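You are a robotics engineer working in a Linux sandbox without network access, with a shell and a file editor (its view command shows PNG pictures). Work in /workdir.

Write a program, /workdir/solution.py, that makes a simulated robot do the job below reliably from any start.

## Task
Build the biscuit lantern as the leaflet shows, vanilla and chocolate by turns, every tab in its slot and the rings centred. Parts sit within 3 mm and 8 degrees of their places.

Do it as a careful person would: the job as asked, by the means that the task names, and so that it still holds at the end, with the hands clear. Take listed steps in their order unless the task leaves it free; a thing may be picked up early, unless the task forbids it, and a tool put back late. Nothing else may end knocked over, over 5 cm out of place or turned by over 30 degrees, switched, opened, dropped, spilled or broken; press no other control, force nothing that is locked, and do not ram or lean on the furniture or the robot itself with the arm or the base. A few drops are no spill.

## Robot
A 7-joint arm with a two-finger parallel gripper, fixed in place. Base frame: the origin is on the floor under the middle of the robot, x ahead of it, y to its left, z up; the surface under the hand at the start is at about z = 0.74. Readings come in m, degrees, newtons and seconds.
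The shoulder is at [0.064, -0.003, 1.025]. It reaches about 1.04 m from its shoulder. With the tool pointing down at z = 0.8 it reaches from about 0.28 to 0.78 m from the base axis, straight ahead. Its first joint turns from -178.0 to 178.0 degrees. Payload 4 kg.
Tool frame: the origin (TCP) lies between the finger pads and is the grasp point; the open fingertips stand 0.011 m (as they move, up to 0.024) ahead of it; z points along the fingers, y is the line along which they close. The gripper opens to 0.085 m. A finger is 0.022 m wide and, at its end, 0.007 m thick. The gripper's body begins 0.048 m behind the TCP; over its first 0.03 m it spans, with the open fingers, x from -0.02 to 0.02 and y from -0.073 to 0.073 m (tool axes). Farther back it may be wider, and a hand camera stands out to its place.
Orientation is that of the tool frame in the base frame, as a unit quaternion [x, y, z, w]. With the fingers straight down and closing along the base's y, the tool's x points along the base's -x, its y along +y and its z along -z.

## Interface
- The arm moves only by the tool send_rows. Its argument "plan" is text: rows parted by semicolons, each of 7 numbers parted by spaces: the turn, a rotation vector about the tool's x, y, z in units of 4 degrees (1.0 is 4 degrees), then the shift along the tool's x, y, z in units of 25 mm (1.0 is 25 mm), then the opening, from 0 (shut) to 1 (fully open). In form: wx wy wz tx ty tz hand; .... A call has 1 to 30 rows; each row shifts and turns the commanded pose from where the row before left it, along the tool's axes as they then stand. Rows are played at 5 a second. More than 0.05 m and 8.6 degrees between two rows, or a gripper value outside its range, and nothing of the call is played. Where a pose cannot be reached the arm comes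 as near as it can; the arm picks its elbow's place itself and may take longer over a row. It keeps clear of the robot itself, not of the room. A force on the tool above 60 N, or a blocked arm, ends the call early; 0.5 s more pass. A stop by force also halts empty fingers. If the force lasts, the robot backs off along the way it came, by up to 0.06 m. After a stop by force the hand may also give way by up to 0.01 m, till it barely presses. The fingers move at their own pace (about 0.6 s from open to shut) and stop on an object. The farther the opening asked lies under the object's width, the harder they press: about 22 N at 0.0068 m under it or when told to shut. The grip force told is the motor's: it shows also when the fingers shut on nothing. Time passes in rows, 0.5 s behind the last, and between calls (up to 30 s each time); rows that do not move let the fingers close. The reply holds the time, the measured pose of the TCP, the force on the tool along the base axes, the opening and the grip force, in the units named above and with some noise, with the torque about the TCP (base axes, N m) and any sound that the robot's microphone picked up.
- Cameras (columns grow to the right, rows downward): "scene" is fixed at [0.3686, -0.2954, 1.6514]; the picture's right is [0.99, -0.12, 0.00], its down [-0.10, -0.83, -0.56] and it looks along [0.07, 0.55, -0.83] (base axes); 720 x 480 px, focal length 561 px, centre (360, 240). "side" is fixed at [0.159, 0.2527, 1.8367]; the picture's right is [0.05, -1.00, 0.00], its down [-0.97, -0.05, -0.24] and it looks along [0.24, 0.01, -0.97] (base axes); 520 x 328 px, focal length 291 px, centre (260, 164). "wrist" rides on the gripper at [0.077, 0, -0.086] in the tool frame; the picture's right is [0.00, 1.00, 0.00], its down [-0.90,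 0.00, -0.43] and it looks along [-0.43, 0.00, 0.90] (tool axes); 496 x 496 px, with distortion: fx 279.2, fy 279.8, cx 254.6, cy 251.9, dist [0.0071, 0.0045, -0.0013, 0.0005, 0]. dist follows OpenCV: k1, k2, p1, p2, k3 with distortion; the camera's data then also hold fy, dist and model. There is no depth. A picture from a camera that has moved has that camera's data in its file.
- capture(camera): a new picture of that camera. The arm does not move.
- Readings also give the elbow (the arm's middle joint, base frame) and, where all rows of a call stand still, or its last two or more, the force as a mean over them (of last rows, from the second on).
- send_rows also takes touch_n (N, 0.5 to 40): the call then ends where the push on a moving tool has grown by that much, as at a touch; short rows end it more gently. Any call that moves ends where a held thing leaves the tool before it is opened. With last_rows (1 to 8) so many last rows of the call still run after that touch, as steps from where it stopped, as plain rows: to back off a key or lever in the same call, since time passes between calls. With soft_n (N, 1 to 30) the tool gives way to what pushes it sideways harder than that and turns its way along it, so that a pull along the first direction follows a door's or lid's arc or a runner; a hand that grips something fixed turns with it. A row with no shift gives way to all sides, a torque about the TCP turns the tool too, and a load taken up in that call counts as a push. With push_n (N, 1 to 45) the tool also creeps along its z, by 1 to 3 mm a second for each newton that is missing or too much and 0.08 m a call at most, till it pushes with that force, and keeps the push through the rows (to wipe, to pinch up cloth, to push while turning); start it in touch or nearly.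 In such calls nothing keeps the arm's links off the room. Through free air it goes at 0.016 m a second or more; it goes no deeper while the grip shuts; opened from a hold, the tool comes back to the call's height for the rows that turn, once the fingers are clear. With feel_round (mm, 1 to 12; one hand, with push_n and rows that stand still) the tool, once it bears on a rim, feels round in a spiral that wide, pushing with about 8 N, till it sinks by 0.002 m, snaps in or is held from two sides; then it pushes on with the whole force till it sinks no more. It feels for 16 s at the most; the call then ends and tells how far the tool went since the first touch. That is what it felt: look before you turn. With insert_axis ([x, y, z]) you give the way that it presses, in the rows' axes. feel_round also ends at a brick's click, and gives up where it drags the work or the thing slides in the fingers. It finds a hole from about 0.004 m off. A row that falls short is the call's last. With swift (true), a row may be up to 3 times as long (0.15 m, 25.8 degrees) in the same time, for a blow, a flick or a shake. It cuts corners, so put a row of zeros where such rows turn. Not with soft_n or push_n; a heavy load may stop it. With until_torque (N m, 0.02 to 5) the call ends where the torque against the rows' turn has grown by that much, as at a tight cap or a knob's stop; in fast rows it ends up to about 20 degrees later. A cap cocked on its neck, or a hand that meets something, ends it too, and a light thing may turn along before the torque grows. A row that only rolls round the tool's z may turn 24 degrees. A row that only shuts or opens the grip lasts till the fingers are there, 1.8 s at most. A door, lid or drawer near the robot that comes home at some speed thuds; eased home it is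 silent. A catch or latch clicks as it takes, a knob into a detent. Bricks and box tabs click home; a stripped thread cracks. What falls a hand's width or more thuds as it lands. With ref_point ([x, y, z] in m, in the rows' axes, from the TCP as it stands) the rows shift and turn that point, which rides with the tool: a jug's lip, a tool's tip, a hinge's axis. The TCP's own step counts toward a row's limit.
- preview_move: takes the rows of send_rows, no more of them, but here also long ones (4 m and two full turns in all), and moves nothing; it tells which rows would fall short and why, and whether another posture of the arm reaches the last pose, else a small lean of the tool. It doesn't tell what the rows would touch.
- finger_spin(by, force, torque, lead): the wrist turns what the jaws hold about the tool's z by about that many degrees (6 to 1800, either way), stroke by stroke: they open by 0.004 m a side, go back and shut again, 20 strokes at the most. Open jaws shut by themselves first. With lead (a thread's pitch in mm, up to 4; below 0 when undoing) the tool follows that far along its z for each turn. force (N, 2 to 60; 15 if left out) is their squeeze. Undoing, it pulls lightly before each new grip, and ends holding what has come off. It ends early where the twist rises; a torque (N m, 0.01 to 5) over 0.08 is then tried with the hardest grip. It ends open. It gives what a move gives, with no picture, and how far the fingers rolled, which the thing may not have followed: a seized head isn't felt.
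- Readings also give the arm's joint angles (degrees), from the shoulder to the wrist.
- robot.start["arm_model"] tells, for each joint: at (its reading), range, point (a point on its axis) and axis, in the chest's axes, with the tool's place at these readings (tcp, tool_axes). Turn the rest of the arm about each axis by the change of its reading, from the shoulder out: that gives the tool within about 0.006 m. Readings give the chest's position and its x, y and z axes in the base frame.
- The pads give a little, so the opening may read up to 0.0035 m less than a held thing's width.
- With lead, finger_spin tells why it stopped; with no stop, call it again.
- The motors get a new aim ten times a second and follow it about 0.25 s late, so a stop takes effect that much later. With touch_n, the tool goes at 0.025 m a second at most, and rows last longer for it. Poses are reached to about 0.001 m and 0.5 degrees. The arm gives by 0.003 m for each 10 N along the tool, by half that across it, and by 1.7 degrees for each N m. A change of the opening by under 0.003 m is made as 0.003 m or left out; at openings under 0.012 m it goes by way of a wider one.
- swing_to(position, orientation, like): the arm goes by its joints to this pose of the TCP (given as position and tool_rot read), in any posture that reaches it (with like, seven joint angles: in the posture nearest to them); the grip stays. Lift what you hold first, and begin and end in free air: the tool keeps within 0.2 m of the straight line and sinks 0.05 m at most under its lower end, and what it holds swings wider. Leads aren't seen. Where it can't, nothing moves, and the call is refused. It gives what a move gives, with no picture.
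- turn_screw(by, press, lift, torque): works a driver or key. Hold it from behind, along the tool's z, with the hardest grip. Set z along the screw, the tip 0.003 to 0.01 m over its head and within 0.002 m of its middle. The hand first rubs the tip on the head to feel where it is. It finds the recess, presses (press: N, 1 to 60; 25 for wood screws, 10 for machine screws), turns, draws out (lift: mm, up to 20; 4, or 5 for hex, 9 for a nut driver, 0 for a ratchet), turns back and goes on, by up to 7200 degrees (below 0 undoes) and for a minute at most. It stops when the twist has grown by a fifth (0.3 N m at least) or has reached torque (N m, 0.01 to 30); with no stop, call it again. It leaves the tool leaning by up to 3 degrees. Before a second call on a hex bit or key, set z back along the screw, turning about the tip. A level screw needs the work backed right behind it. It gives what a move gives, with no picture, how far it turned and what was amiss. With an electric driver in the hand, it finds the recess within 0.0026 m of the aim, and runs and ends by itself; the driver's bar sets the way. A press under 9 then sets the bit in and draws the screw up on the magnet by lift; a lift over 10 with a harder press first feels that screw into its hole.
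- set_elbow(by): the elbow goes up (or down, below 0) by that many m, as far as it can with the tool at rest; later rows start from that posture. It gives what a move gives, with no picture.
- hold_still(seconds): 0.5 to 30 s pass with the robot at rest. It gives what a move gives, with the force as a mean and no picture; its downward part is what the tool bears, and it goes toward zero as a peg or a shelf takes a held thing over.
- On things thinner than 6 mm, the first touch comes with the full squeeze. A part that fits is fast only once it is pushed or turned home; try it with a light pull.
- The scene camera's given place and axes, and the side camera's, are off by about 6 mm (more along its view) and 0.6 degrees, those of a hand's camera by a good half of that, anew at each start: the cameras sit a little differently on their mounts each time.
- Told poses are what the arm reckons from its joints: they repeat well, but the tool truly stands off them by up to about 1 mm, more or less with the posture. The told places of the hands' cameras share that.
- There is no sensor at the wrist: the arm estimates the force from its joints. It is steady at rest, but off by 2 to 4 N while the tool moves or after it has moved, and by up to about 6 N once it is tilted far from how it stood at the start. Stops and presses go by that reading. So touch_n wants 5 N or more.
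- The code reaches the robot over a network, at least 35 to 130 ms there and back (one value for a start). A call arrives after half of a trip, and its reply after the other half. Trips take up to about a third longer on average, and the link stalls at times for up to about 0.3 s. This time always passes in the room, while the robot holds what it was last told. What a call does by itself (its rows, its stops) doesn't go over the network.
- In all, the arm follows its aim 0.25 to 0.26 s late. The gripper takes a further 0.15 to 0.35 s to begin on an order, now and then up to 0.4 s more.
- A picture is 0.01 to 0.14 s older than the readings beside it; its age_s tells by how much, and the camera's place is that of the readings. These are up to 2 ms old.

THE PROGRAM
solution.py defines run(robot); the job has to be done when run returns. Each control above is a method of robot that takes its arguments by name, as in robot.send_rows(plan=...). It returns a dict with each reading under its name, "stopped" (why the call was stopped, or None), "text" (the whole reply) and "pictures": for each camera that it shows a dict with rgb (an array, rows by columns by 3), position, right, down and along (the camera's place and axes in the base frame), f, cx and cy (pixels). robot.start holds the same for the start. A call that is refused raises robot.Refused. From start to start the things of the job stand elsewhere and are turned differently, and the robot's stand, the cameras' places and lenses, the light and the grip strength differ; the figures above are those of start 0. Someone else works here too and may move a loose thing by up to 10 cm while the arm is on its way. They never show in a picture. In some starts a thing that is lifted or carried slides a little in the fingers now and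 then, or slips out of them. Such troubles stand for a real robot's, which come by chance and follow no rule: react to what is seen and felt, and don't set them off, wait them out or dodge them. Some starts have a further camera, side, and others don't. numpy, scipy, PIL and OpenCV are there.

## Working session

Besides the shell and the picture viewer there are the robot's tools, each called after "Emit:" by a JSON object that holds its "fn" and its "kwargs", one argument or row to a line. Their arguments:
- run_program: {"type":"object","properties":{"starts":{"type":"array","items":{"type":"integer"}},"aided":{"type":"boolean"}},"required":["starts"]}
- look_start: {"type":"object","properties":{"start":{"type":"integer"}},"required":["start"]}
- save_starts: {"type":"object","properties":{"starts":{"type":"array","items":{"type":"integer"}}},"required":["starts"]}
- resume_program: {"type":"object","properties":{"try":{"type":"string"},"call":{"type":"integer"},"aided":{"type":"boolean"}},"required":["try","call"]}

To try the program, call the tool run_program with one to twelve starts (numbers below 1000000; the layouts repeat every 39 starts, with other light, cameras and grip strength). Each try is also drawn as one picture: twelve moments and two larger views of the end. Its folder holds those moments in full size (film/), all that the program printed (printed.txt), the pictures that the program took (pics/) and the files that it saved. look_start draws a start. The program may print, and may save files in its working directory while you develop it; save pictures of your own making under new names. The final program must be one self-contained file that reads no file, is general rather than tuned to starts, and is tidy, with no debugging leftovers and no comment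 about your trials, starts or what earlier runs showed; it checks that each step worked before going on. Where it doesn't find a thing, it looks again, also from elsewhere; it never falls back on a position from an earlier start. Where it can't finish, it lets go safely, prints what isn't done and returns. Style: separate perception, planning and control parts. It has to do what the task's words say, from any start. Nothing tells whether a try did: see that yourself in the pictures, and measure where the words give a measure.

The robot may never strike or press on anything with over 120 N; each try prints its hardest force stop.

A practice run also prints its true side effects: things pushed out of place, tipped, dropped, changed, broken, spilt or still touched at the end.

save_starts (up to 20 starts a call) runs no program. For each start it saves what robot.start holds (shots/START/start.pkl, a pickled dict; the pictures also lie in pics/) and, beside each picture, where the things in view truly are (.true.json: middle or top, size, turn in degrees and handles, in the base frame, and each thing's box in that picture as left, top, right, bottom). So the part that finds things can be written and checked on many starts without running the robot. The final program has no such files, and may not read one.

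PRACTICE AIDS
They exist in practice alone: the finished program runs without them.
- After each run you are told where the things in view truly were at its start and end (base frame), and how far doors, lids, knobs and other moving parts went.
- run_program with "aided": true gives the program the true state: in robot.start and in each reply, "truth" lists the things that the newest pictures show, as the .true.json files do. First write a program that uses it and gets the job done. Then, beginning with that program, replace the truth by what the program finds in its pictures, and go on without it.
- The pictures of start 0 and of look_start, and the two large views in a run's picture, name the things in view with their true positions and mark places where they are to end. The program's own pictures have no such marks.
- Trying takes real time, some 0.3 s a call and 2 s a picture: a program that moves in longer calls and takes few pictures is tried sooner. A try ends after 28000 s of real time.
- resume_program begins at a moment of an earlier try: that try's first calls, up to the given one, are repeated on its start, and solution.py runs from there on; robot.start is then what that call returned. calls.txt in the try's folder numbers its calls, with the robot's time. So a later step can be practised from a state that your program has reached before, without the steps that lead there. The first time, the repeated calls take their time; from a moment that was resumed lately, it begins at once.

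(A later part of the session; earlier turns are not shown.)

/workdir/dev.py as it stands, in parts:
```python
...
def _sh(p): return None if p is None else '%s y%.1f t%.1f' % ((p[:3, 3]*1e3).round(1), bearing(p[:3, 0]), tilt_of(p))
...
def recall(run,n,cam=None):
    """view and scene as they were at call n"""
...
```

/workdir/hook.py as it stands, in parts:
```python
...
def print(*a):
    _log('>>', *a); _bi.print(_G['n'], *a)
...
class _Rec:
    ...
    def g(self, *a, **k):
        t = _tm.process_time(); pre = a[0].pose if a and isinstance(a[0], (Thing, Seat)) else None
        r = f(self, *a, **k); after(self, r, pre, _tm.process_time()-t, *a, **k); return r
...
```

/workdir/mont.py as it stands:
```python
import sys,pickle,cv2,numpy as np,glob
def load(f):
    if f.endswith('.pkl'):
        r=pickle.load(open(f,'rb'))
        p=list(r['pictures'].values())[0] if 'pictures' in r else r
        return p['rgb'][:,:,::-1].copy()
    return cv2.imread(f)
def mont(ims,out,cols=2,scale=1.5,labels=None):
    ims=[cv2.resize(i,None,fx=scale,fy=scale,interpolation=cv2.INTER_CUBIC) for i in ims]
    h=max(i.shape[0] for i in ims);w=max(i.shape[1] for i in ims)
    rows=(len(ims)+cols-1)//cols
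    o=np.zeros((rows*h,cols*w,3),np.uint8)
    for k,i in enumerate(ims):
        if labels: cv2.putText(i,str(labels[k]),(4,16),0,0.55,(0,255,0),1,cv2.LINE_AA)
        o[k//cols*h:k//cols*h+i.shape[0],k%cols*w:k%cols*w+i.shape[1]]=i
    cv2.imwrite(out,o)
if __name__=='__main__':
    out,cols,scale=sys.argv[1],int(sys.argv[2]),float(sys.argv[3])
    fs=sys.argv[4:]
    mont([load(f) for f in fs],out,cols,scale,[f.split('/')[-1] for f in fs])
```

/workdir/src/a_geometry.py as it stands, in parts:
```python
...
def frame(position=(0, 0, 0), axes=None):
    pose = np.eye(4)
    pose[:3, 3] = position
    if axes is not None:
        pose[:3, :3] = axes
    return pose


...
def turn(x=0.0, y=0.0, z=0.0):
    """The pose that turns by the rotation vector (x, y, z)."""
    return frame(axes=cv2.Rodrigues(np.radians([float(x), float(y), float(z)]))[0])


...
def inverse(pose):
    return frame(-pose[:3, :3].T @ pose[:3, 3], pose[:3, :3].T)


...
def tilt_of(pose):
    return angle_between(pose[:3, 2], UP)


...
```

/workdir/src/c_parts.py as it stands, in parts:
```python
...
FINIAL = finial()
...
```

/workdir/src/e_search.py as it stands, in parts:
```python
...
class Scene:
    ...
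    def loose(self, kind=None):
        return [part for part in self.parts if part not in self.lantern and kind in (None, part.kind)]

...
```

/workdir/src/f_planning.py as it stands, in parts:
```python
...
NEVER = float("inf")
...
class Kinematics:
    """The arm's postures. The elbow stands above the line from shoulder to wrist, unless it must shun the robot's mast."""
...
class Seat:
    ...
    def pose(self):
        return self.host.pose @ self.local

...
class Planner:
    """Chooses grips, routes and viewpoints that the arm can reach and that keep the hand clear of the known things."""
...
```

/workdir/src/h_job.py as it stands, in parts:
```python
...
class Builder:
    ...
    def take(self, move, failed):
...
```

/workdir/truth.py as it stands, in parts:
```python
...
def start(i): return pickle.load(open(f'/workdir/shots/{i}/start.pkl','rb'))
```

Emit:
{"fn": "run_program", "kwargs": {
  "starts": [26,11,12,34,35,2,10,28],
  "aided": true
}}

```text
start 26: the program ran to its end; ended at 1359 s after 836 calls; force stops 0; side effects: none; picture: runs/021_start26/film.png
truly, at the start (base frame, m): vanilla window biscuit middle [0.543, 0.33, 0.799], turned -47.0 degrees; chocolate leaf biscuit middle [0.444, 0.239, 0.775], turned -47.0 degrees; chocolate window biscuit middle [0.495, 0.286, 0.799], turned -47.0 degrees; vanilla leaf biscuit middle [0.4, 0.198, 0.775], turned -47.0 degrees; vanilla window biscuit middle [0.601, 0.268, 0.799], turned -47.0 degrees; chocolate leaf biscuit middle [0.502, 0.176, 0.775], turned -47.0 degrees; chocolate window biscuit middle [0.553, 0.224, 0.799], turned -47.0 degrees; vanilla leaf biscuit middle [0.458, 0.136, 0.775], turned -47.0 degrees; vanilla window biscuit middle [0.658, 0.206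, 0.799], turned -47.0 degrees; chocolate leaf biscuit middle [0.559, 0.114, 0.775], turned -47.0 degrees; chocolate window biscuit middle [0.611, 0.161, 0.799], turned -47.0 degrees; vanilla leaf biscuit middle [0.515, 0.073, 0.775], turned -47.0 degrees; battery candle middle [0.418, 0.108, 0.774], turned -121.0 degrees; roof biscuit middle [0.088, 0.476, 0.757], turned -44.0 degrees; largest ring biscuit middle [0.249, 0.557, 0.755], turned 89.0 degrees; large ring biscuit middle [0.133, 0.733, 0.755], turned 102.0 degrees
truly, at the end (base frame, m): vanilla window biscuit middle [0.298, 0.369, 0.801], turned -45.0 degrees; chocolate leaf biscuit middle [0.378, 0.391, 0.871], turned -105.0 degrees; chocolate window biscuit middle [0.345, 0.357, 0.801], turned -165.0 degrees; vanilla leaf biscuit middle [0.344, 0.357, 0.871], turned 15.0 degrees; vanilla window biscuit middle [0.378, 0.391, 0.801], turned -105.0 degrees; chocolate leaf biscuit middle [0.297, 0.369, 0.871], turned -45.0 degrees; chocolate window biscuit middle [0.366, 0.437, 0.801], turned 135.0 degrees; vanilla leaf biscuit middle [0.285, 0.416, 0.871], turned -105.0 degrees; vanilla window biscuit middle [0.32, 0.45, 0.801], turned -165.0 degrees; chocolate leaf biscuit middle [0.319, 0.45, 0.871], turned 15.0 degrees; chocolate window biscuit middle [0.285, 0.415, 0.801], turned -105.0 degrees; vanilla leaf biscuit middle [0.365, 0.437, 0.871], turned -45.0 degrees; battery candle middle [0.333, 0.403, 0.776], turned -68.0 degrees; roof biscuit middle [0.331, 0.403, 0.851], turned 75.0 degrees; largest ring biscuit middle [0.332, 0.404, 0.863], turned 68.0 degrees; large ring biscuit middle [0.332, 0.403, 0.874], turned -1.0 degrees
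779 Trying again: there is no way to take the finial.
786 Trying again: there is no way to take the finial.
793 Trying again: there is no way to take the finial.
800 Trying again: there is no way to take the finial.
807 Trying again: there is no way to take the finial.
814 Trying again: there is no way to take the finial.
821 Trying again: there is no way to take the finial.
828 Trying again: there is no way to take the finial.
835 Trying again: there is no way to take the finial.
835 Not done: the finial could not be put in its place. Not in place: finial.

start 11: the program ran to its end; ended at 1501 s after 936 calls; force stops 0; side effects: none; picture: runs/021_start11/film.png
truly, at the start (base frame, m): vanilla window biscuit middle [0.496, 0.364, 0.799], turned -43.0 degrees; chocolate leaf biscuit middle [0.405, 0.265, 0.775], turned -43.0 degrees; chocolate window biscuit middle [0.452, 0.316, 0.799], turned -43.0 degrees; vanilla leaf biscuit middle [0.364, 0.221, 0.775], turned -43.0 degrees; vanilla window biscuit middle [0.559, 0.307, 0.799], turned -43.0 degrees; chocolate leaf biscuit middle [0.468, 0.207, 0.775], turned -43.0 degrees; chocolate window biscuit middle [0.515, 0.259, 0.799], turned -43.0 degrees; vanilla leaf biscuit middle [0.427, 0.163, 0.775], turned -43.0 degrees; vanilla window biscuit middle [0.621, 0.249, 0.799], turned -43.0 degrees; chocolate leaf biscuit middle [0.53, 0.15, 0.775], turned -43.0 degrees; chocolate window biscuit middle [0.577, 0.201, 0.799], turned -43.0 degrees; vanilla leaf biscuit middle [0.49, 0.106, 0.775], turned -43.0 degrees; battery candle middle [0.273, 0.226, 0.769], turned 121.0 degrees; roof biscuit middle [0.067, 0.52, 0.757], turned -43.0 degrees; largest ring biscuit middle [0.207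, 0.617, 0.755], turned 92.0 degrees; large ring biscuit middle [0.134, 0.797, 0.755], turned 50.0 degrees
truly, at the end (base frame, m): vanilla window biscuit middle [0.263, 0.405, 0.801], turned -45.0 degrees; chocolate leaf biscuit middle [0.284, 0.485, 0.871], turned 15.0 degrees; chocolate window biscuit middle [0.31, 0.392, 0.801], turned -165.0 degrees; vanilla leaf biscuit middle [0.331, 0.472, 0.871], turned -45.0 degrees; vanilla window biscuit middle [0.343, 0.426, 0.801], turned -105.0 degrees; chocolate leaf biscuit middle [0.344, 0.426, 0.871], turned -105.0 degrees; chocolate window biscuit middle [0.331, 0.473, 0.801], turned -45.0 degrees; vanilla leaf biscuit middle [0.309, 0.392, 0.871], turned 15.0 degrees; vanilla window biscuit middle [0.284, 0.484, 0.801], turned -165.0 degrees; chocolate leaf biscuit middle [0.263, 0.404, 0.871], turned -45.0 degrees; chocolate window biscuit middle [0.25, 0.451, 0.801], turned -105.0 degrees; vanilla leaf biscuit middle [0.25, 0.451, 0.871], turned 75.0 degrees; roof biscuit middle [0.297, 0.438, 0.851], turned 135.0 degrees; largest ring biscuit middle [0.298, 0.439, 0.863], turned 67.0 degrees; large ring biscuit middle [0.297, 0.438, 0.874], turned -67.0 degrees; middling ring biscuit middle [0.297, 0.438, 0.885], turned -135.0 degrees
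501 Trying again: the middle ring cannot be seated as it is held.
509 Trying again: the middle ring lies otherwise than it seemed.
586 Trying again: the smallest ring was not where it was seen.

start 12: the program ran to its end; ended at 1939 s after 1158 calls; force stops 0; side effects: none; picture: runs/021_start12/film.png
truly, at the start (base frame, m): vanilla window biscuit middle [0.533, 0.39, 0.799], turned -44.0 degrees; chocolate leaf biscuit middle [0.439, 0.293, 0.775], turned -44.0 degrees; chocolate window biscuit middle [0.488, 0.343, 0.799], turned -44.0 degrees; vanilla leaf biscuit middle [0.398, 0.25, 0.775], turned -44.0 degrees; vanilla window biscuit middle [0.594, 0.331, 0.799], turned -44.0 degrees; chocolate leaf biscuit middle [0.501, 0.234, 0.775], turned -44.0 degrees; chocolate window biscuit middle [0.549, 0.284, 0.799], turned -44.0 degrees; vanilla leaf biscuit middle [0.459, 0.191, 0.775], turned -44.0 degrees; vanilla window biscuit middle [0.656, 0.272, 0.799], turned -44.0 degrees; chocolate leaf biscuit middle [0.562, 0.175, 0.775], turned -44.0 degrees; chocolate window biscuit middle [0.61, 0.225, 0.799], turned -44.0 degrees; vanilla leaf biscuit middle [0.52, 0.132, 0.775], turned -44.0 degrees; battery candle middle [0.492, 0.055, 0.774], turned -142.0 degrees; roof biscuit middle [0.063, 0.573, 0.757], turned -130.0 degrees; largest ring biscuit middle [0.249, 0.727, 0.755], turned 132.0 degrees; large ring biscuit middle [0.192, 0.82, 0.755], turned 148.0 degrees
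truly, at the end (base frame, m): vanilla window biscuit middle [0.298, 0.44, 0.801], turned -45.0 degrees; chocolate leaf biscuit middle [0.299, 0.44, 0.871], turned -45.0 degrees; chocolate window biscuit middle [0.344, 0.427, 0.801], turned -165.0 degrees; vanilla leaf biscuit middle [0.286, 0.485, 0.871], turned 75.0 degrees; vanilla window biscuit middle [0.379, 0.462, 0.801], turned -105.0 degrees; chocolate leaf biscuit middle [0.32, 0.519, 0.871], turned 15.0 degrees; chocolate window biscuit middle [0.366, 0.508, 0.801], turned 135.0 degrees; vanilla leaf biscuit middle [0.345, 0.427, 0.871], turned 15.0 degrees; vanilla window biscuit middle [0.32, 0.52, 0.801], turned -165.0 degrees; chocolate leaf biscuit middle [0.38, 0.461, 0.871], turned -105.0 degrees; chocolate window biscuit middle [0.286, 0.486, 0.801], turned -105.0 degrees; vanilla leaf biscuit middle [0.366, 0.508, 0.871], turned -45.0 degrees; battery candle middle [0.331, 0.473, 0.776], turned -7.0 degrees; roof biscuit middle [0.333, 0.473, 0.851], turned -165.0 degrees; largest ring biscuit middle [0.333, 0.474, 0.863], turned 0.0 degrees; large ring biscuit middle [0.333, 0.473, 0.874], turned 23.0 degrees
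solution.py:783: RuntimeWarning: invalid value encountered in divide
  return total[..., 0] / (total[..., 1] + 0.15 * len(self.views) ** 0.7)
424 Trying again: there is no way to take the large ring.
455 Trying again: there is no way to take the large ring.
486 Trying again: there is no way to take the large ring.
517 Trying again: there is no way to take the large ring.
548 Trying again: there is no way to take the large ring.
579 Trying again: there is no way to take the large ring.
610 Trying again: there is no way to take the large ring.
641 Trying again: there is no way to take the large ring.

start 34: the program ran to its end; ended at 1279 s after 848 calls; force stops 0; side effects: none; picture: runs/021_start34/film.png
truly, at the start (base frame, m): vanilla window biscuit middle [0.661, 0.301, 0.799], turned -45.0 degrees; chocolate leaf biscuit middle [0.566, 0.205, 0.775], turned -45.0 degrees; chocolate window biscuit middle [0.615, 0.255, 0.799], turned -45.0 degrees; vanilla leaf biscuit middle [0.523, 0.163, 0.775], turned -45.0 degrees; vanilla window biscuit middle [0.721, 0.24, 0.799], turned -45.0 degrees; chocolate leaf biscuit middle [0.626, 0.145, 0.775], turned -45.0 degrees; chocolate window biscuit middle [0.675, 0.194, 0.799], turned -45.0 degrees; vanilla leaf biscuit middle [0.583, 0.103, 0.775], turned -45.0 degrees; vanilla window biscuit middle [0.781, 0.18, 0.799], turned -45.0 degrees; chocolate leaf biscuit middle [0.686, 0.085, 0.775], turned -45.0 degrees; chocolate window biscuit middle [0.735, 0.134, 0.799], turned -45.0 degrees; vanilla leaf biscuit middle [0.643, 0.042, 0.775], turned -45.0 degrees; battery candle middle [0.405, 0.142, 0.769], turned -69.0 degrees; roof biscuit middle [0.158, 0.437, 0.757], turned -66.0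 degrees; largest ring biscuit middle [0.391, 0.534, 0.755], turned -153.0 degrees; large ring biscuit middle [0.282, 0.667, 0.755], turned 52.0 degrees
truly, at the end (base frame, m): vanilla window biscuit middle [0.405, 0.334, 0.801], turned -45.0 degrees; chocolate leaf biscuit middle [0.405, 0.335, 0.871], turned -45.0 degrees; chocolate window biscuit middle [0.451, 0.321, 0.801], turned -165.0 degrees; vanilla leaf biscuit middle [0.452, 0.323, 0.871], turned -165.0 degrees; vanilla window biscuit middle [0.485, 0.355, 0.801], turned -105.0 degrees; chocolate leaf biscuit middle [0.426, 0.415, 0.871], turned -165.0 degrees; chocolate window biscuit middle [0.473, 0.402, 0.801], turned 135.0 degrees; vanilla leaf biscuit middle [0.473, 0.402, 0.871], turned -46.0 degrees; vanilla window biscuit middle [0.426, 0.415, 0.801], turned 15.0 degrees; chocolate leaf biscuit middle [0.485, 0.357, 0.871], turned -105.0 degrees; chocolate window biscuit middle [0.392, 0.38, 0.801], turned -105.0 degrees; vanilla leaf biscuit middle [0.393, 0.381, 0.871], turned -105.0 degrees; battery candle middle [0.437, 0.368, 0.776], turned 92.0 degrees; roof biscuit middle [0.439, 0.369, 0.851], turned 135.0 degrees; largest ring biscuit middle [0.438, 0.369, 0.863], turned -134.0 degrees; large ring biscuit middle [0.438, 0.368, 0.874], turned 23.0 degrees

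start 35: the program ran to its end; ended at 984 s after 592 calls; force stops 0; side effects: none; picture: runs/021_start35/film.png
truly, at the start (base frame, m): vanilla window biscuit middle [0.52, 0.351, 0.799], turned -40.0 degrees; chocolate leaf biscuit middle [0.432, 0.248, 0.775], turned -40.0 degrees; chocolate window biscuit middle [0.478, 0.301, 0.799], turned -40.0 degrees; vanilla leaf biscuit middle [0.393, 0.202, 0.775], turned -40.0 degrees; vanilla window biscuit middle [0.585, 0.296, 0.799], turned -40.0 degrees; chocolate leaf biscuit middle [0.497, 0.193, 0.775], turned -40.0 degrees; chocolate window biscuit middle [0.542, 0.246, 0.799], turned -40.0 degrees; vanilla leaf biscuit middle [0.458, 0.147, 0.775], turned -40.0 degrees; vanilla window biscuit middle [0.649, 0.24, 0.799], turned -40.0 degrees; chocolate leaf biscuit middle [0.562, 0.138, 0.775], turned -40.0 degrees; chocolate window biscuit middle [0.607, 0.191, 0.799], turned -40.0 degrees; vanilla leaf biscuit middle [0.523, 0.092, 0.775], turned -40.0 degrees; battery candle middle [0.386, 0.132, 0.774], turned 140.0 degrees; roof biscuit middle [0.063, 0.474, 0.757], turned 148.0 degrees; largest ring biscuit middle [0.272, 0.601, 0.755], turned -27.0 degrees; large ring biscuit middle [0.188, 0.738, 0.755], turned -45.0 degrees
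truly, at the end (base frame, m): vanilla window biscuit middle [0.298, 0.369, 0.801], turned -46.0 degrees; chocolate leaf biscuit middle [0.432, 0.248, 0.775], turned -40.0 degrees; chocolate window biscuit middle [0.344, 0.356, 0.801], turned -165.0 degrees; vanilla leaf biscuit middle [0.393, 0.202, 0.775], turned -40.0 degrees; vanilla window biscuit middle [0.378, 0.39, 0.801], turned -105.0 degrees; chocolate leaf biscuit middle [0.497, 0.193, 0.775], turned -40.0 degrees; chocolate window biscuit middle [0.366, 0.437, 0.801], turned 135.0 degrees; vanilla leaf biscuit middle [0.458, 0.147, 0.775], turned -40.0 degrees; vanilla window biscuit middle [0.32, 0.45, 0.801], turned -165.0 degrees; chocolate leaf biscuit middle [0.562, 0.138, 0.775], turned -40.0 degrees; chocolate window biscuit middle [0.287, 0.416, 0.801], turned -105.0 degrees; vanilla leaf biscuit middle [0.523, 0.092, 0.775], turned -40.0 degrees; battery candle middle [0.332, 0.404, 0.776], turned 160.0 degrees; roof biscuit middle [0.332, 0.404, 0.851], turned -165.0 degrees; largest ring biscuit middle [0.332, 0.404, 0.863], turned 46.0 degrees; large ring biscuit middle [0.332, 0.404, 0.874], turned 46.0 degrees
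347 Trying again: the roof slipped out of the fingers.
563 Trying again: the small ring was not where it was seen.
570 Trying again: there is no way to take the small ring.
573 Trying again: there is no way to take the small ring.
576 Trying again: there is no way to take the small ring.
579 Trying again: there is no way to take the small ring.
582 Trying again: there is no way to take the small ring.
585 Trying again: there is no way to take the small ring.
588 Trying again: there is no way to take the small ring.
591 Trying again: there is no way to take the small ring.
591 Not done: the small ring could not be put in its place. Not in place: small ring, smallest ring, chocolate leaf, vanilla leaf, chocolate leaf, vanilla leaf, chocolate leaf, vanilla leaf, finial.

start 2: the program ran to its end; ended at 1418 s after 940 calls; force stops 0; side effects: none; picture: runs/021_start2/film.png
truly, at the start (base frame, m): vanilla window biscuit middle [0.616, 0.268, 0.799], turned -43.0 degrees; chocolate leaf biscuit middle [0.524, 0.169, 0.775], turned -43.0 degrees; chocolate window biscuit middle [0.572, 0.22, 0.799], turned -43.0 degrees; vanilla leaf biscuit middle [0.483, 0.125, 0.775], turned -43.0 degrees; vanilla window biscuit middle [0.678, 0.21, 0.799], turned -43.0 degrees; chocolate leaf biscuit middle [0.586, 0.111, 0.775], turned -43.0 degrees; chocolate window biscuit middle [0.634, 0.162, 0.799], turned -43.0 degrees; vanilla leaf biscuit middle [0.546, 0.067, 0.775], turned -43.0 degrees; vanilla window biscuit middle [0.741, 0.152, 0.799], turned -43.0 degrees; chocolate leaf biscuit middle [0.649, 0.053, 0.775], turned -43.0 degrees; chocolate window biscuit middle [0.696, 0.105, 0.799], turned -43.0 degrees; vanilla leaf biscuit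 middle [0.608, 0.009, 0.775], turned -43.0 degrees; battery candle middle [0.39, 0.101, 0.774], turned -71.0 degrees; roof biscuit middle [0.209, 0.404, 0.757], turned 141.0 degrees; largest ring biscuit middle [0.307, 0.535, 0.755], turned -118.0 degrees; large ring biscuit middle [0.266, 0.672, 0.755], turned 75.0 degrees
truly, at the end (base frame, m): vanilla window biscuit middle [0.369, 0.299, 0.801], turned -45.0 degrees; chocolate leaf biscuit middle [0.37, 0.3, 0.871], turned -45.0 degrees; chocolate window biscuit middle [0.415, 0.286, 0.801], turned -165.0 degrees; vanilla leaf biscuit middle [0.415, 0.287, 0.871], turned -165.0 degrees; vanilla window biscuit middle [0.449, 0.321, 0.801], turned -105.0 degrees; chocolate leaf biscuit middle [0.449, 0.321, 0.871], turned -105.0 degrees; chocolate window biscuit middle [0.437, 0.367, 0.801], turned 135.0 degrees; vanilla leaf biscuit middle [0.437, 0.368, 0.871], turned -45.0 degrees; vanilla window biscuit middle [0.39, 0.379, 0.801], turned -165.0 degrees; chocolate leaf biscuit middle [0.391, 0.38, 0.871], turned 16.0 degrees; chocolate window biscuit middle [0.357, 0.345, 0.801], turned 75.0 degrees; vanilla leaf biscuit middle [0.357, 0.346, 0.871], turned 75.0 degrees; battery candle middle [0.403, 0.332, 0.776], turned 75.0 degrees; roof biscuit middle [0.403, 0.333, 0.851], turned 75.0 degrees; largest ring biscuit middle [0.404, 0.334, 0.863], turned -158.0 degrees; large ring biscuit middle [0.403, 0.333, 0.874], turned 45.0 degrees

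start 10: the program ran to its end; ended at 1383 s after 910 calls; force stops 0; side effects: none; picture: runs/021_start10/film.png
truly, at the start (base frame, m): vanilla window biscuit middle [0.564, -0.254, 0.799], turned -85.0 degrees; chocolate leaf biscuit middle [0.429, -0.266, 0.775], turned -85.0 degrees; chocolate window biscuit middle [0.499, -0.26, 0.799], turned -85.0 degrees; vanilla leaf biscuit middle [0.37, -0.271, 0.775], turned -85.0 degrees; vanilla window biscuit middle [0.571, -0.339, 0.799], turned -85.0 degrees; chocolate leaf biscuit middle [0.437, -0.351, 0.775], turned -85.0 degrees; chocolate window biscuit middle [0.507, -0.345, 0.799], turned -85.0 degrees; vanilla leaf biscuit middle [0.377, -0.356, 0.775], turned -85.0 degrees; vanilla window biscuit middle [0.579, -0.424, 0.799], turned -85.0 degrees; chocolate leaf biscuit middle [0.444, -0.435, 0.775], turned -85.0 degrees; chocolate window biscuit middle [0.514, -0.429, 0.799], turned -85.0 degrees; vanilla leaf biscuit middle [0.384, -0.44, 0.775], turned -85.0 degrees; battery candle middle [0.295, -0.179, 0.758], turned -180.0 degrees; roof biscuit middle [0.343, 0.152, 0.757], turned 75.0 degrees; largest ring biscuit middle [0.537, 0.108, 0.755], turned 20.0 degrees; large ring biscuit middle [0.607, 0.306, 0.755], turned 46.0 degrees
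truly, at the end (base frame, m): vanilla window biscuit middle [0.422, -0.05, 0.801], turned -90.0 degrees; chocolate leaf biscuit middle [0.494, -0.092, 0.871], turned -150.0 degrees; chocolate window biscuit middle [0.446, -0.091, 0.801], turned -30.0 degrees; vanilla leaf biscuit middle [0.519, -0.05, 0.871], turned -90.0 degrees; vanilla window biscuit middle [0.494, -0.092, 0.801], turned 30.0 degrees; chocolate leaf biscuit middle [0.422, -0.05, 0.871], turned -90.0 degrees; chocolate window biscuit middle [0.518, -0.05, 0.801], turned -90.0 degrees; vanilla leaf biscuit middle [0.445, -0.091, 0.871], turned 150.0 degrees; vanilla window biscuit middle [0.494, -0.008, 0.801], turned -30.0 degrees; chocolate leaf biscuit middle [0.495, -0.008, 0.871], turned 150.0 degrees; chocolate window biscuit middle [0.446, -0.008, 0.801], turned 30.0 degrees; vanilla leaf biscuit middle [0.447, -0.007, 0.871], turned 30.0 degrees; battery candle middle [0.47, -0.051, 0.776], turned 76.0 degrees; roof biscuit middle [0.47, -0.05, 0.851], turned -90.0 degrees; largest ring biscuit middle [0.471, -0.05, 0.863], turned 0.0 degrees; large ring biscuit middle [0.471, -0.05, 0.874], turned 0.0 degrees
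501 Trying again: the fingers did not get hold of the small ring.
504 Trying again: the small ring was not where it was seen.

start 28: the program ran to its end; ended at 1466 s after 979 calls; force stops 0; side effects: none; picture: runs/021_start28/film.png
truly, at the start (base frame, m): vanilla window biscuit middle [0.52, -0.256, 0.799], turned -93.0 degrees; chocolate leaf biscuit middle [0.385, -0.249, 0.775], turned -93.0 degrees; chocolate window biscuit middle [0.455, -0.253, 0.799], turned -93.0 degrees; vanilla leaf biscuit middle [0.325, -0.246, 0.775], turned -93.0 degrees; vanilla window biscuit middle [0.516, -0.341, 0.799], turned -93.0 degrees; chocolate leaf biscuit middle [0.381, -0.334, 0.775], turned -93.0 degrees; chocolate window biscuit middle [0.451, -0.337, 0.799], turned -93.0 degrees; vanilla leaf biscuit middle [0.322, -0.331, 0.775], turned -93.0 degrees; vanilla window biscuit middle [0.512, -0.425, 0.799], turned -93.0 degrees; chocolate leaf biscuit middle [0.377, -0.419, 0.775], turned -93.0 degrees; chocolate window biscuit middle [0.447, -0.422, 0.799], turned -93.0 degrees; vanilla leaf biscuit middle [0.318, -0.416, 0.775], turned -93.0 degrees; battery candle middle [0.386, -0.49, 0.769], turned -76.0 degrees; roof biscuit middle [0.285, 0.203, 0.757], turned -67.0 degrees; largest ring biscuit middle [0.504, 0.168, 0.755], turned -159.0 degrees; large ring biscuit middle [0.525, 0.296, 0.755], turned -71.0 degrees
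truly, at the end (base frame, m): vanilla window biscuit middle [0.372, -0.05, 0.801], turned -90.0 degrees; chocolate leaf biscuit middle [0.373, -0.049, 0.871], turned -90.0 degrees; chocolate window biscuit middle [0.396, -0.092, 0.801], turned 150.0 degrees; vanilla leaf biscuit middle [0.397, -0.008, 0.871], turned 30.0 degrees; vanilla window biscuit middle [0.444, -0.092, 0.801], turned -150.0 degrees; chocolate leaf biscuit middle [0.445, -0.091, 0.871], turned -150.0 degrees; chocolate window biscuit middle [0.468, -0.05, 0.801], turned 90.0 degrees; vanilla leaf biscuit middle [0.396, -0.091, 0.871], turned 150.0 degrees; vanilla window biscuit middle [0.444, -0.008, 0.801], turned -30.0 degrees; chocolate leaf biscuit middle [0.445, -0.008, 0.871], turned -30.0 degrees; chocolate window biscuit middle [0.396, -0.008, 0.801], turned 30.0 degrees; vanilla leaf biscuit middle [0.469, -0.05, 0.871], turned -90.0 degrees; battery candle middle [0.42, -0.05, 0.776], turned -56.0 degrees; roof biscuit middle [0.421, -0.05, 0.851], turned 90.0 degrees; largest ring biscuit middle [0.422, -0.05, 0.863], turned -135.0 degrees; large ring biscuit middle [0.422, -0.049, 0.874], turned 0.0 degrees
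543 Trying again: the fingers did not get hold of the small ring.
546 Trying again: the small ring was not where it was seen.
553 Trying again: there is no way to take the small ring.
560 Trying again: there is no way to take the small ring.
```

```bash
cd /workdir; p(){ awk -v a=$2 -v b=$3 '$1>=a && $1<=b' runs/021_start$1/log.txt | cut -c1-${4:-190}; echo; }; p 26 770 790; p 12 390 460; p 12 640 680; grep "find large ring" runs/021_start12/log.txt | head -1 | cut -c1-200;  p 35 340 372; p 35 555 575; grep "find small ring" runs/021_start35/log.txt | head -1 | cut -c1-200
```

```text
770 1171  held 0.79/0.79 [-0.2 0.3 0.7 -0.0 0.1 0.1] dent 0.2 0.3s T[-1.2  1.2 -0.3] y-0 t0
770 1171  follow True 0.87/0.90 [-0.0 -0.4 0.1 -0.0 -0.0 0.1] T[-0.2 -0.6  0.3] y30 t0
772 1175  feel True left 10.1
773 1175  held 0.72/0.71 [0.2 0.7 0.8 -0.3 -0.6 0.2] dent 0.3 0.3s T[-0.7  0.6 -0.2] y-0 t0
773 1175  follow True 0.84/0.88 [0.0 -0.1 -0.3 0.0 -0.0 -0.0] T[-0.2 -0.6 -0. ] y30 t0
774 1176  settle [0.2 0.3 0.4 0.0 0.1 -0.1]
775 1178  feel True left -0.5
776 1178  held 0.78/0.70 [0.4 0.5 0.8 0.1 0.5 -0.0] dent 0.2 0.3s T[-0.8  0.6 -1.2] y-0 t0
779 1182  follow True 0.82/0.87 [0.2 0.1 0.1 -0.0 -0.0 0.1] T[-0.2 -0.8  0.1] y30 t0
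779 1182  seated vanilla leaf True 0.89/0.88 0.93/0.91 [-0.3 0.2 -0.1 -0.0 -0.0 0.2] T[ 1.1 -0.2  0.4] y0 t0
779 1182 ==== STEP 19 finial
779 1182 >> Trying again: there is no way to take the finial.
786 1203  find finial 3 [(0.75, '[638.5  15.9 751.4] y79.6 t99.7'), (0.32, '[857.1  19.8 765.6] y-174.8 t18.9')]  T? 1.9s
786 1203 >> Trying again: there is no way to take the finial.

395  635  find large ring 3 [] 0 [] 0.1s
420  672  find large ring 12 [(0.53, '[192.2 819.3 760.7] y148.7 t0.0'), (0.52, '[192.1 819.1 760.8] y79.3 t0.0')]  T[ 0.2 -0.7  0.2] y1 t0 22.8s
421  700  swing True [ 84.3  67.7  -4.8  13.3  12.9  81.1 154.7] [ 85.    66.94  -0.    14.78   8.44  80.12 154.88]
424  708  find large ring 2 [(0.77, '[192.4 819.3 749.3] y170.4 t177.2')]  T[ 0.7 -0.8 -0.2] y-0 t0 1.3s
424  708 >> Trying again: there is no way to take the large ring.
425  710  find large ring 0 [] 0 [] 0.0s
425  710  find large ring 0 [] 0 [] 0.0s
425  710  route [(0.859), (1.06)] 0.3s
451  749  find large ring 12 [(0.54, '[192.  819.5 748.8] y167.1 t178.6'), (0.53, '[192.  819.3 760.6] y36.5 t0.0')]  T[ 0.1 -0.4 -0.7] y-3 t0 23.2s
452  778  swing True [ 84.5  68.   -5.4  12.8  13.9  81.4 154.1] [ 85.01  67.05   0.    14.71   8.44  80.09 154.86]
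455  785  find large ring 2 [(0.82, '[192.2 819.2 749. ] y170.5 t178.6')]  T[ 0.3 -0.8 -0.5] y-0 t0 1.1s
455  785 >> Trying again: there is no way to take the large ring.
456  787  find large ring 0 [] 0 [] 0.0s
456  787  find large ring 0 [] 0 [] 0.0s
456  787  route [(0.859), (1.06)] 0.2s

641 1202  find large ring 2 [(0.83, '[192.1 819.1 748.9] y125.3 t179.4')]  T[ 0.2 -1.  -0.6] y-0 t0 0.7s
641 1202 >> Trying again: there is no way to take the large ring.
642 1203  find large ring 0 [] 0 [] 0.0s
642 1203  find large ring 0 [] 0 [] 0.0s
642 1203  route [(0.859), (1.06)] 0.1s
668 1242  find large ring 12 [(0.52, '[191.7 819.2 760.6] y147.5 t0.0'), (0.38, '[185.4 810.  778.4] y-164.0 t13.4')]  T[-0.3 -0.8  0.1] y-0 t0 11.6s
672 1268  find large ring 2 [(0.74, '[192.5 818.5 760.7] y170.1 t0.0')]  T[ 0.5 -1.5  0.2] y-0 t0 0.7s
672 1268 CHOOSE large ring [192.5 818.5 760.7] y170.1 t0.0 w70 cost 2.8 lean 24/24 [33  0 49 -1] [  69   21   76 -124]  13.9s
675 1273  track True 0.99/0.99 0.96/0.96 0.96/0.96 0.97/0.97 [(0.89, 0.97)] [0.5 -0.2 -0.0 0.0 0.0 0.0] T[ 0.  -1.2  0.2] y-0 t0
677 1275  track True 0.97/0.97 0.96/0.96 0.96/0.96 0.97/0.97 [(0.92, 0.97)] [-0.2 -0.1 -0.3 -0.0 0.0 0.1] T[ 0.3 -1.2 -0.1] y-0 t0
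680 1278  settle [-0.1 -0.0 0.4 -0.1 -0.2 -0.1]

 38   76  find large ring 10 [(0.52, '[191.8 818.8 760.7] y148.4 t0.0'), (0.37, '[-55.6 670.9 765.2] y-114.4 t32.0')]  T[-0.2 -1.2  0.2] y0 t0 3.5s
340  564  held 0.56/0.55 [-0.3 -0.4 1.9 -0.5 1.3 -0.5] dent 1.3 0.9s T[-1.   0.4  2.9] y-30 t4
340  564  follow True 0.71/0.66 [0.1 -0.3 -0.0 0.0 0.0 0.0] T?
342  568  feel True left 8.4
343  568  held 0.58/0.57 [-0.5 -0.7 2.0 -0.6 1.1 -0.4] dent 1.2 0.9s T[-1.4  0.2  2.7] y-30 t4
345  572  settle [-0.2 0.1 -0.3 -0.2 -0.2 0.2]
346  573  feel True left 1.3
346  573    load 45.6/0.5
347  575 >> Trying again: the roof slipped out of the fingers.
354  598  find roof 3 [(0.31, '[341.5 410.1 814. ] y-135.5 t143.6')]  T[  5.4   5.5 -31.3] y29 t0 1.5s

555  913  feel True left -0.0
558  916  follow True 0.94/0.95 [-0.2 0.1 -0.0 -0.0 0.0 0.0] T[-0.7 -0.6 -0.6] y-30 t0
558  916  seated middle ring True 0.75/0.77 0.80/0.83 [0.5 0.0 0.0 0.0 0.0 0.0] T[-1.  -1.  10.9] y-1 t0
558  916 ==== STEP 11 small ring
558  916 CHOOSE small ring [-85.8 598.  757.1] y-174.5 t28.4 w43 cost 3.5 lean 4/32 [70 38 57  9] [ 94 -36  62 118]  2.6s
561  922  track True 1.00/1.00 1.00/1.00 [(0.93, 1.0)] [-0.1 0.9 -0.8 -4.0 -4.8 -3.8] T[-415.9  191.5 -111.4] y-1 t0
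563  925  track False 0.55/0.59 0.19/0.19 [(0.0, 0.19)] [0.0 0.0 0.0 0.0 0.0 0.0] T[-415.9  191.5 -111.4] y-1 t0
563  925 >> Trying again: the small ring was not where it was seen.
570  949  find small ring 3 [(0.74, '[-155.1  646.9  738. ] y151.8 t179.3')]  T[-487.2  242.9 -119.5] y-7 t0 2.5s
570  949 >> Trying again: there is no way to take the small ring.
573  955  find small ring 1 [(0.83, '[-158.3  648.4  733.4] y-143.1 t166.1')]  T[-491.6  244.3 -124.3] y-9 t0 0.9s
573  955 >> Trying again: there is no way to take the small ring.

 36   78  find small ring 10 [(0.69, '[-85.8 598.  757.1] y-174.5 t28.4')]  T[-271.8 -141.7   -2.8] y6 t0 2.0s
```

```bash
cd /workdir && p(){ awk -v a=$2 -v b=$3 '$1>=a && $1<=b' runs/021_start$1/log.txt | cut -c1-${4:-190}; echo; }; grep "find small ring" runs/021_start{10,28}/log.txt | grep " 3[0-9] " | cut -c1-200; p 10 490 520;  p 28 530 580; p 11 462 520; p 11 578 595
```

```text
runs/021_start10/log.txt: 36   77  find small ring 10 [(0.71, '[360.5 319.2 759.9] y63.1 t0.0'), (0.63, '[376.6 119.4 760.1] y-117.7 t0.0')]  T[-246.5   13.2   -0.6] y-5 t0 3.9s
runs/021_start28/log.txt: 37   69  find small ring 10 [(0.71, '[308.4 347.8 761.6] y29.3 t0.0'), (0.64, '[302.2 160.9 761.9] y173.4 t0.0')]  T[-216.6   51.8    1.1] y10 t0 4.2s
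492  740  follow True 0.95/0.95 [0.2 0.1 -0.2 -0.0 0.0 -0.0] T[ 0.8 -0.1 -0.8] y30 t0
492  740  seated middle ring True 0.78/0.80 0.78/0.79 [-1.3 0.3 -0.0 0.0 0.0 0.0] T[ 1.1 -0.4 10.7] y-0 t0
492  740 ==== STEP 11 small ring
492  740 CHOOSE small ring [360.5 319.2 759.9] y63.1 t0.0 w43 cost 1.8 lean 0/0 [107   0  32 -51] [104   0  53   6]  7.0s
495  752  track True 0.84/0.87 0.79/0.79 0.80/0.80 0.80/0.81 [(0.76, 0.8)] [0.6 -0.1 0.1 0.0 -0.0 -1.5] T[-110.2  369.7 -108.5] y-6 t0
497  754  track True 0.82/0.87 0.81/0.82 0.81/0.82 0.86/0.86 [(0.82, 0.86)] [0.0 -0.0 -0.1 -0.0 -0.0 0.1] T[-110.2  369.7 -108.5] y-6 t0
498  755  settle [-0.4 0.0 -0.5 0.0 0.2 0.1]
499  758    stop send_rows stopped in row 12: the force on the tool changed by as much as was asked; t [-1.2, 2.4, 2.1] 0.0596 0.4
499  758  feel False [-0.4 0.3 6.0 -0.1 -0.2 -0.1]
501  760 >> Trying again: the fingers did not get hold of the small ring.
501  760 CHOOSE small ring [360.8 319.7 760. ] y61.7 t0.0 w43 cost 1.8 lean 0/0 [107   0  32  37] [104   0  53   6]  5.7s
504  772  track False 0.25/0.23 0.19/0.19 0.22/0.21 0.22/0.22 [(0.0, 0.22)] [0.0 0.0 0.0 0.0 0.0 0.0] T[-110.2  369.7 -108.5] y-6 t0
504  772 >> Trying again: the small ring was not where it was seen.
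511  797  find small ring 3 [(0.78, '[364.5 266.7 759.8] y105.1 t0.0')]  T[-106.5  316.7 -108.7] y-7 t0 1.8s
511  797 CHOOSE small ring [364.5 266.7 759.8] y105.1 t0.0 w43 cost 1.8 lean 0/0 [114   0  28  41] [104   0  53   6]  8.1s
514  810  track True 0.79/0.83 0.72/0.70 0.72/0.71 0.79/0.80 [(0.75, 0.79)] [-0.9 -0.1 -1.9 -0.2 1.3 0.4] T[-106.1  315.7 -110.6] y-7 t0
516  812  track True 0.80/0.84 0.73/0.71 0.73/0.72 0.81/0.82 [(0.78, 0.81)] [0.2 -0.0 0.4 0.4 -0.1 -0.2] T[-106.2  315.8 -110.2] y-7 t0
517  813  settle [-0.5 -0.1 0.1 -0.1 -0.1 0.0]
518  816  feel True [-0.0 0.0 -0.4 -0.2 -0.1 -0.0]

541  821  pinch 28 39.4>39.4/0.0
543  823 >> Trying again: the fingers did not get hold of the small ring.
543  823 CHOOSE small ring [308.7 348.  761.5] y26.3 t0.0 w43 cost 1.8 lean 0/0 [109   0  31  16] [113   0  49   7]  5.4s
546  834  track False 0.14/0.14 0.14/0.15 0.14/0.15 0.14/0.14 [(0.0, 0.14)] [0.0 0.0 0.0 0.0 0.0 0.0] T[-112.3  398.  -107. ] y4 t0
546  834 >> Trying again: the small ring was not where it was seen.
553  856  find small ring 3 [(0.74, '[314.7 266.7 749.8] y-63.9 t178.9')]  T[-106.3  316.7 -107.7] y4 t0 1.8s
553  856 >> Trying again: there is no way to take the small ring.
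560  874  find small ring 3 [(0.78, '[314.7 266.9 749.6] y-176.2 t179.2')]  T[-106.4  316.9 -107.9] y4 t0 1.8s
560  874 >> Trying again: there is no way to take the small ring.
567  892  find small ring 3 [(0.8, '[314.4 266.8 761.4] y94.5 t0.0')]  T[-106.6  316.8 -107.1] y4 t0 2.0s
567  892 CHOOSE small ring [314.4 266.8 761.4] y94.5 t0.0 w43 cost 1.9 lean 0/0 [121   0  24  25] [113   0  49   7]  7.9s
570  906  track True 0.74/0.79 0.67/0.67 0.67/0.67 0.74/0.75 [(0.72, 0.74)] [-0.8 -0.4 -1.9 -0.8 0.6 -0.4] T[-106.1  316.  -109. ] y4 t0
572  907  track True 0.73/0.81 0.71/0.72 0.71/0.72 0.76/0.77 [(0.69, 0.76)] [1.0 0.0 2.0 0.8 -0.6 -1.0] T[-106.3  317.1 -107. ] y3 t0
573  908  settle [0.3 -0.4 0.1 -0.0 -0.0 -0.1]
574  911  feel True [0.1 0.0 0.2 -0.1 0.1 0.1]

497  797  pinch 18 55.4>56.0/1.1 55.0>56.0/2.1
498  799  route [(0.99), (0.93)] 0.3s
501  809  held 0.86/0.84 [7.8 -0.2 -1.9 0.1 0.1 0.1] dent 0.3 1.0s T[ 5.6 -2.  41.4] y-0 t0
501  809  follow True 0.92/0.94 [-0.1 -0.0 0.2 0.0 -0.0 0.0] T[ 0.3  0.4 -0.2] y-30 t0
501  809 >> Trying again: the middle ring cannot be seated as it is held.
501  809  route [(0.99), (0.813)] 0.3s
504  824    stop send_rows stopped in row 19: the force on the tool changed by as much as was asked; t [2.5, -2.5, 0.6] 0.056 3.0
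504  824  feel False left 2.2
506  827 CHOOSE middle ring [-21.4 715.9 763.3] y130.9 t18.3 w56 cost 4.6 lean 15/32 [  34    1   71 -118] [75 26 79 47]  2.1s
509  839  track True 0.60/0.61 0.82/0.79 0.82/0.82 [(0.72, 0.82)] [-6.8 -0.9 -5.1 3.2 -18.0 1.6] T[-313.3  271.6 -107.9] y-1 t0
509  839 >> Trying again: the middle ring lies otherwise than it seemed.
509  839 CHOOSE middle ring [-15.3 710.6 760.6] y133.1 t0.0 w56 cost 2.5 lean 8/8 [ 47  32  63 -22] [  85    8   62 -115]  4.7s
512  851  track True 0.84/0.87 0.89/0.89 0.89/0.88 0.89/0.89 [(0.77, 0.89)] [0.4 0.0 0.1 0.0 -0.0 -0.1] T[-313.6  271.9 -107.8] y-2 t0
514  853  track True 0.87/0.89 0.86/0.85 0.88/0.88 0.89/0.88 [(0.75, 0.89)] [-0.1 -0.1 -0.0 -0.0 -0.0 -0.1] T[-313.5  271.9 -107.8] y-2 t0
515  854  settle [0.1 -0.2 0.3 -0.2 -0.1 -0.1]
516  857  feel True [0.2 -0.1 -0.3 -0.1 -0.2 0.1]

578  958  feel True left -0.7
581  962  follow True 0.95/0.95 [0.2 -0.0 0.1 -0.0 -0.0 -0.0] T[ 0.4  0.  -0.1] y-30 t0
581  962  seated small ring True 0.83/0.84 0.86/0.88 [-0.6 1.0 0.0 0.0 0.0 0.0] T[ 1.6 -0.3 22.4] y-0 t0
581  962 ==== STEP 12 smallest ring
581  962 CHOOSE smallest ring [ 73.9 644.4 760.7] y176.6 t0.0 w29 cost 2.4 lean 0/0 [57  4 62 40] [ 86   0  62 -16]  6.6s
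584  978  track True 0.85/0.88 0.85/0.86 0.85/0.87 0.85/0.86 [(0.74, 0.85)] [-0.2 0.1 -0.0 -0.0 -0.0 -0.9] T[-223.9  205.3 -107.8] y-4 t0
586  979  track False 0.52/0.45 0.51/0.45 0.51/0.45 0.12/0.12 [(0.0, 0.12)] [0.0 0.0 0.0 0.0 0.0 0.0] T[-223.9  205.3 -107.8] y-4 t0
586  979 >> Trying again: the smallest ring was not where it was seen.
593 1003  find smallest ring 3 [(0.74, '[ 70.4 721.2 760.7] y143.1 t0.0')]  T[-227.6  282.2 -107.8] y9 t0 1.3s
593 1003 CHOOSE smallest ring [ 70.4 721.2 760.7] y143.1 t0.0 w29 cost 2.8 lean 8/8 [ 44  15  62 -20] [ 86   8  61 -93]  6.4s
```

```bash
cd /workdir && export OMP_NUM_THREADS=1; for s in 35 26 11 12 34 2 10 28; do sed -n '/STEP 7 roof/,/STEP 8/p' runs/021_start$s/log.txt | grep -E "CHOOSE|pinch|held|load|feel|seated|>>" | cut -c5-150 | awk -v s=$s 'BEGIN{print "-- " s} /pinch|load|>>|seated/{print} /held/{h=$0} /feel.*left/{if(h)print h; h=""}' | head -12; done; cat > /tmp/e.py <<'E'
from dev import *
from dev import _sh
import time
v,S=recall('021_start26',786)
st=pickle.load(open('shots/26/start.pkl','rb'));K=Kinematics(st);P=Planner(S,K,np.array([.077,0,-.086]))
f=S.loose(FINIAL)[0];f.pose=frame((.6385,.0159,.7514))@turn(z=79.6)@turn(x=99.7)
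print(_sh(inverse(S.rack.pose)@f.pose))
for b in (S.beyond.pose,None):
    S.beyond.pose=b
    print([(i,round(c,1),round(180-tilt_of(f.pose@a@g.tool))) for i,g in enumerate(FINIAL.grips) for a,c in [P.take(f,g,[])] if c<NEVER])
E
python3 - < /tmp/e.py
```

```text
-- 35
 557  pinch 11 45.6>46.1/0.7 45.2>45.6/2.1
 564  held 0.56/0.55 [-0.3 -0.4 1.9 -0.5 1.3 -0.5] dent 1.3 0.9s T[-1.   0.4  2.9] y-30 t4
 568  held 0.58/0.57 [-0.5 -0.7 2.0 -0.6 1.1 -0.4] dent 1.2 0.9s T[-1.4  0.2  2.7] y-30 t4
 573    load 45.6/0.5
 575 >> Trying again: the roof slipped out of the fingers.
 706  pinch 13 45.6>45.6/0.6 45.0>45.6/1.4 44.8>45.1/1.6
 712  held 0.92/0.93 [-0.3 -0.5 2.0 1.3 0.1 0.3] dent 0.1 0.1s T[-1.6 -0.6 -0.5] y30 t1
 716    load 45.1/2.2
 716  held 0.93/0.94 [-0.3 -0.3 2.2 1.2 0.2 0.2] dent 0.1 0.0s T[-1.  -0.7 -0.6] y-30 t0
 722  seated roof True 0.91/0.92 0.91/0.93 [0.3 0.2 0.6 0.0 0.0 -0.1] T[-0.9 -0.9 -0.3] y-30 t0
-- 26
 500  pinch 13 45.6>45.6/0.5 44.8>45.3/2.3
 513  held 0.91/0.91 [-0.3 -1.2 0.7 -0.2 -0.1 -0.5] dent 0.2 0.0s T[-0.7 -1.6  0.4] y29 t0
 517  held 0.90/0.91 [-0.3 -0.9 0.4 -0.3 0.0 -0.6] dent 0.2 0.0s T[-0.7 -0.7  0.6] y30 t0
 526  seated roof True 0.87/0.87 0.88/0.90 [0.2 -0.2 0.6 -0.0 0.0 -0.0] T[-0.4 -0.7  0.2] y30 t0
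-- 11
 555  pinch 14 46.4>46.1/0.6 45.4>45.4/1.0 45.2>45.4/0.7 44.8>45.1/1.0 44.6>45.1/2.1
 569  held 0.91/0.91 [0.5 1.0 0.3 0.6 -0.1 0.2] dent 0.3 0.0s T[ 0.5 -0.3  0.5] y-30 t1
 573  held 0.91/0.92 [0.6 0.8 0.5 0.7 0.1 0.2] dent 0.3 0.0s T[ 0.7 -0.6  0.1] y-30 t0
 586  seated roof True 0.91/0.92 0.92/0.94 [0.4 0.4 1.1 -0.0 -0.0 0.1] T[ 0.7 -0.1 -0.2] y-30 t0
-- 12
 511  pinch 14 45.4>45.2/0.8 44.6>45.2/2.5
 516  held 0.92/0.93 [-0.1 0.1 0.9 -0.9 -0.2 -0.0] dent 0.2 0.0s T[-0.6 -0.9 -0. ] y30 t1
 520  held 0.92/0.93 [-0.2 -0.0 0.6 -0.8 -0.1 -0.1] dent 0.2 0.0s T[-0.  -0.3 -0.3] y-30 t0
 528  seated roof True 0.92/0.93 0.93/0.94 [0.1 0.2 0.1 0.0 -0.0 0.1] T[-0.7  0.  -0. ] y-30 t0
-- 34
 518  pinch 14 44.6>45.1/2.2
 529  held 0.94/0.95 [-0.5 -1.0 -0.3 -0.4 0.2 0.1] dent 0.2 0.0s T[-0.5  0.8  0.2] y-30 t1
 533  held 0.92/0.94 [-0.3 -0.5 -0.0 -0.4 0.2 0.1] dent 0.1 0.0s T[-0.6  0.4  0.1] y-30 t0
 542  seated roof True 0.92/0.92 0.93/0.94 [-0.6 -0.4 0.6 0.0 -0.0 0.2] T[-0.5  0.5  0.7] y-30 t0
-- 2
 564  pinch 13 45.4>45.6/0.7 44.8>45.2/2.0
 566    load 45.2/1.4
 570  held 0.89/0.91 [-0.4 -0.2 1.7 -1.7 -0.0 -0.2] dent 0.1 0.0s T[ 0.2 -0.1 -0.5] y-30 t2
 574  held 0.88/0.89 [-0.7 -0.1 1.6 -1.6 0.1 -0.1] dent 0.1 0.0s T[-0.2 -0.9 -0.4] y-30 t0
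 588  seated roof True 0.90/0.91 0.91/0.92 [0.7 -0.6 0.2 -0.0 0.0 -0.0] T[ 0.4 -0.1 -0.6] y30 t0
-- 10
 540  pinch 14 45.4>45.6/0.6 44.8>45.2/1.0 44.6>45.2/2.2
 550  held 0.90/0.92 [0.7 -0.6 1.5 -1.3 -0.3 -0.4] dent 0.2 0.0s T[ 1.4  0.3 -0.4] y-30 t1
 554  held 0.89/0.91 [0.8 -0.4 1.4 -1.3 -0.2 -0.3] dent 0.3 0.0s T[ 1.3 -0.2 -0.3] y30 t0
 567  seated roof True 0.90/0.91 0.91/0.93 [0.1 0.7 -0.4 0.0 -0.0 -0.1] T[ 0.6 -0.5 -0.9] y30 t0
-- 28
 517  pinch 13 45.6>45.6/0.8 44.8>45.2/2.1
 530  held 0.93/0.93 [-0.7 -0.2 1.0 -1.3 -0.0 0.2] dent 0.2 0.0s T[-0.1  0.4  1.1] y-30 t2
 534  held 0.91/0.92 [-0.4 -0.1 0.9 -1.3 -0.0 0.3] dent 0.1 0.0s T[-0.2 -0.3  1.5] y30 t0
 543  seated roof True 0.90/0.90 0.91/0.92 [-0.7 -0.2 0.0 0.0 -0.0 0.0] T[-0.5  0.7  1. ] y30 t0
[210.7 -43.3  11. ] y126.9 t99.7
[]
[(26, np.float64(1.0), 15), (27, np.float64(3.9), 15), (28, np.float64(0.6), 2), (30, np.float64(1.9), 10), (80, np.float64(3.9), 15), (81, np.float64(1.0), 15), (83, np.float64(0.6), 2), (85, np.float64(1.9), 10)]
```

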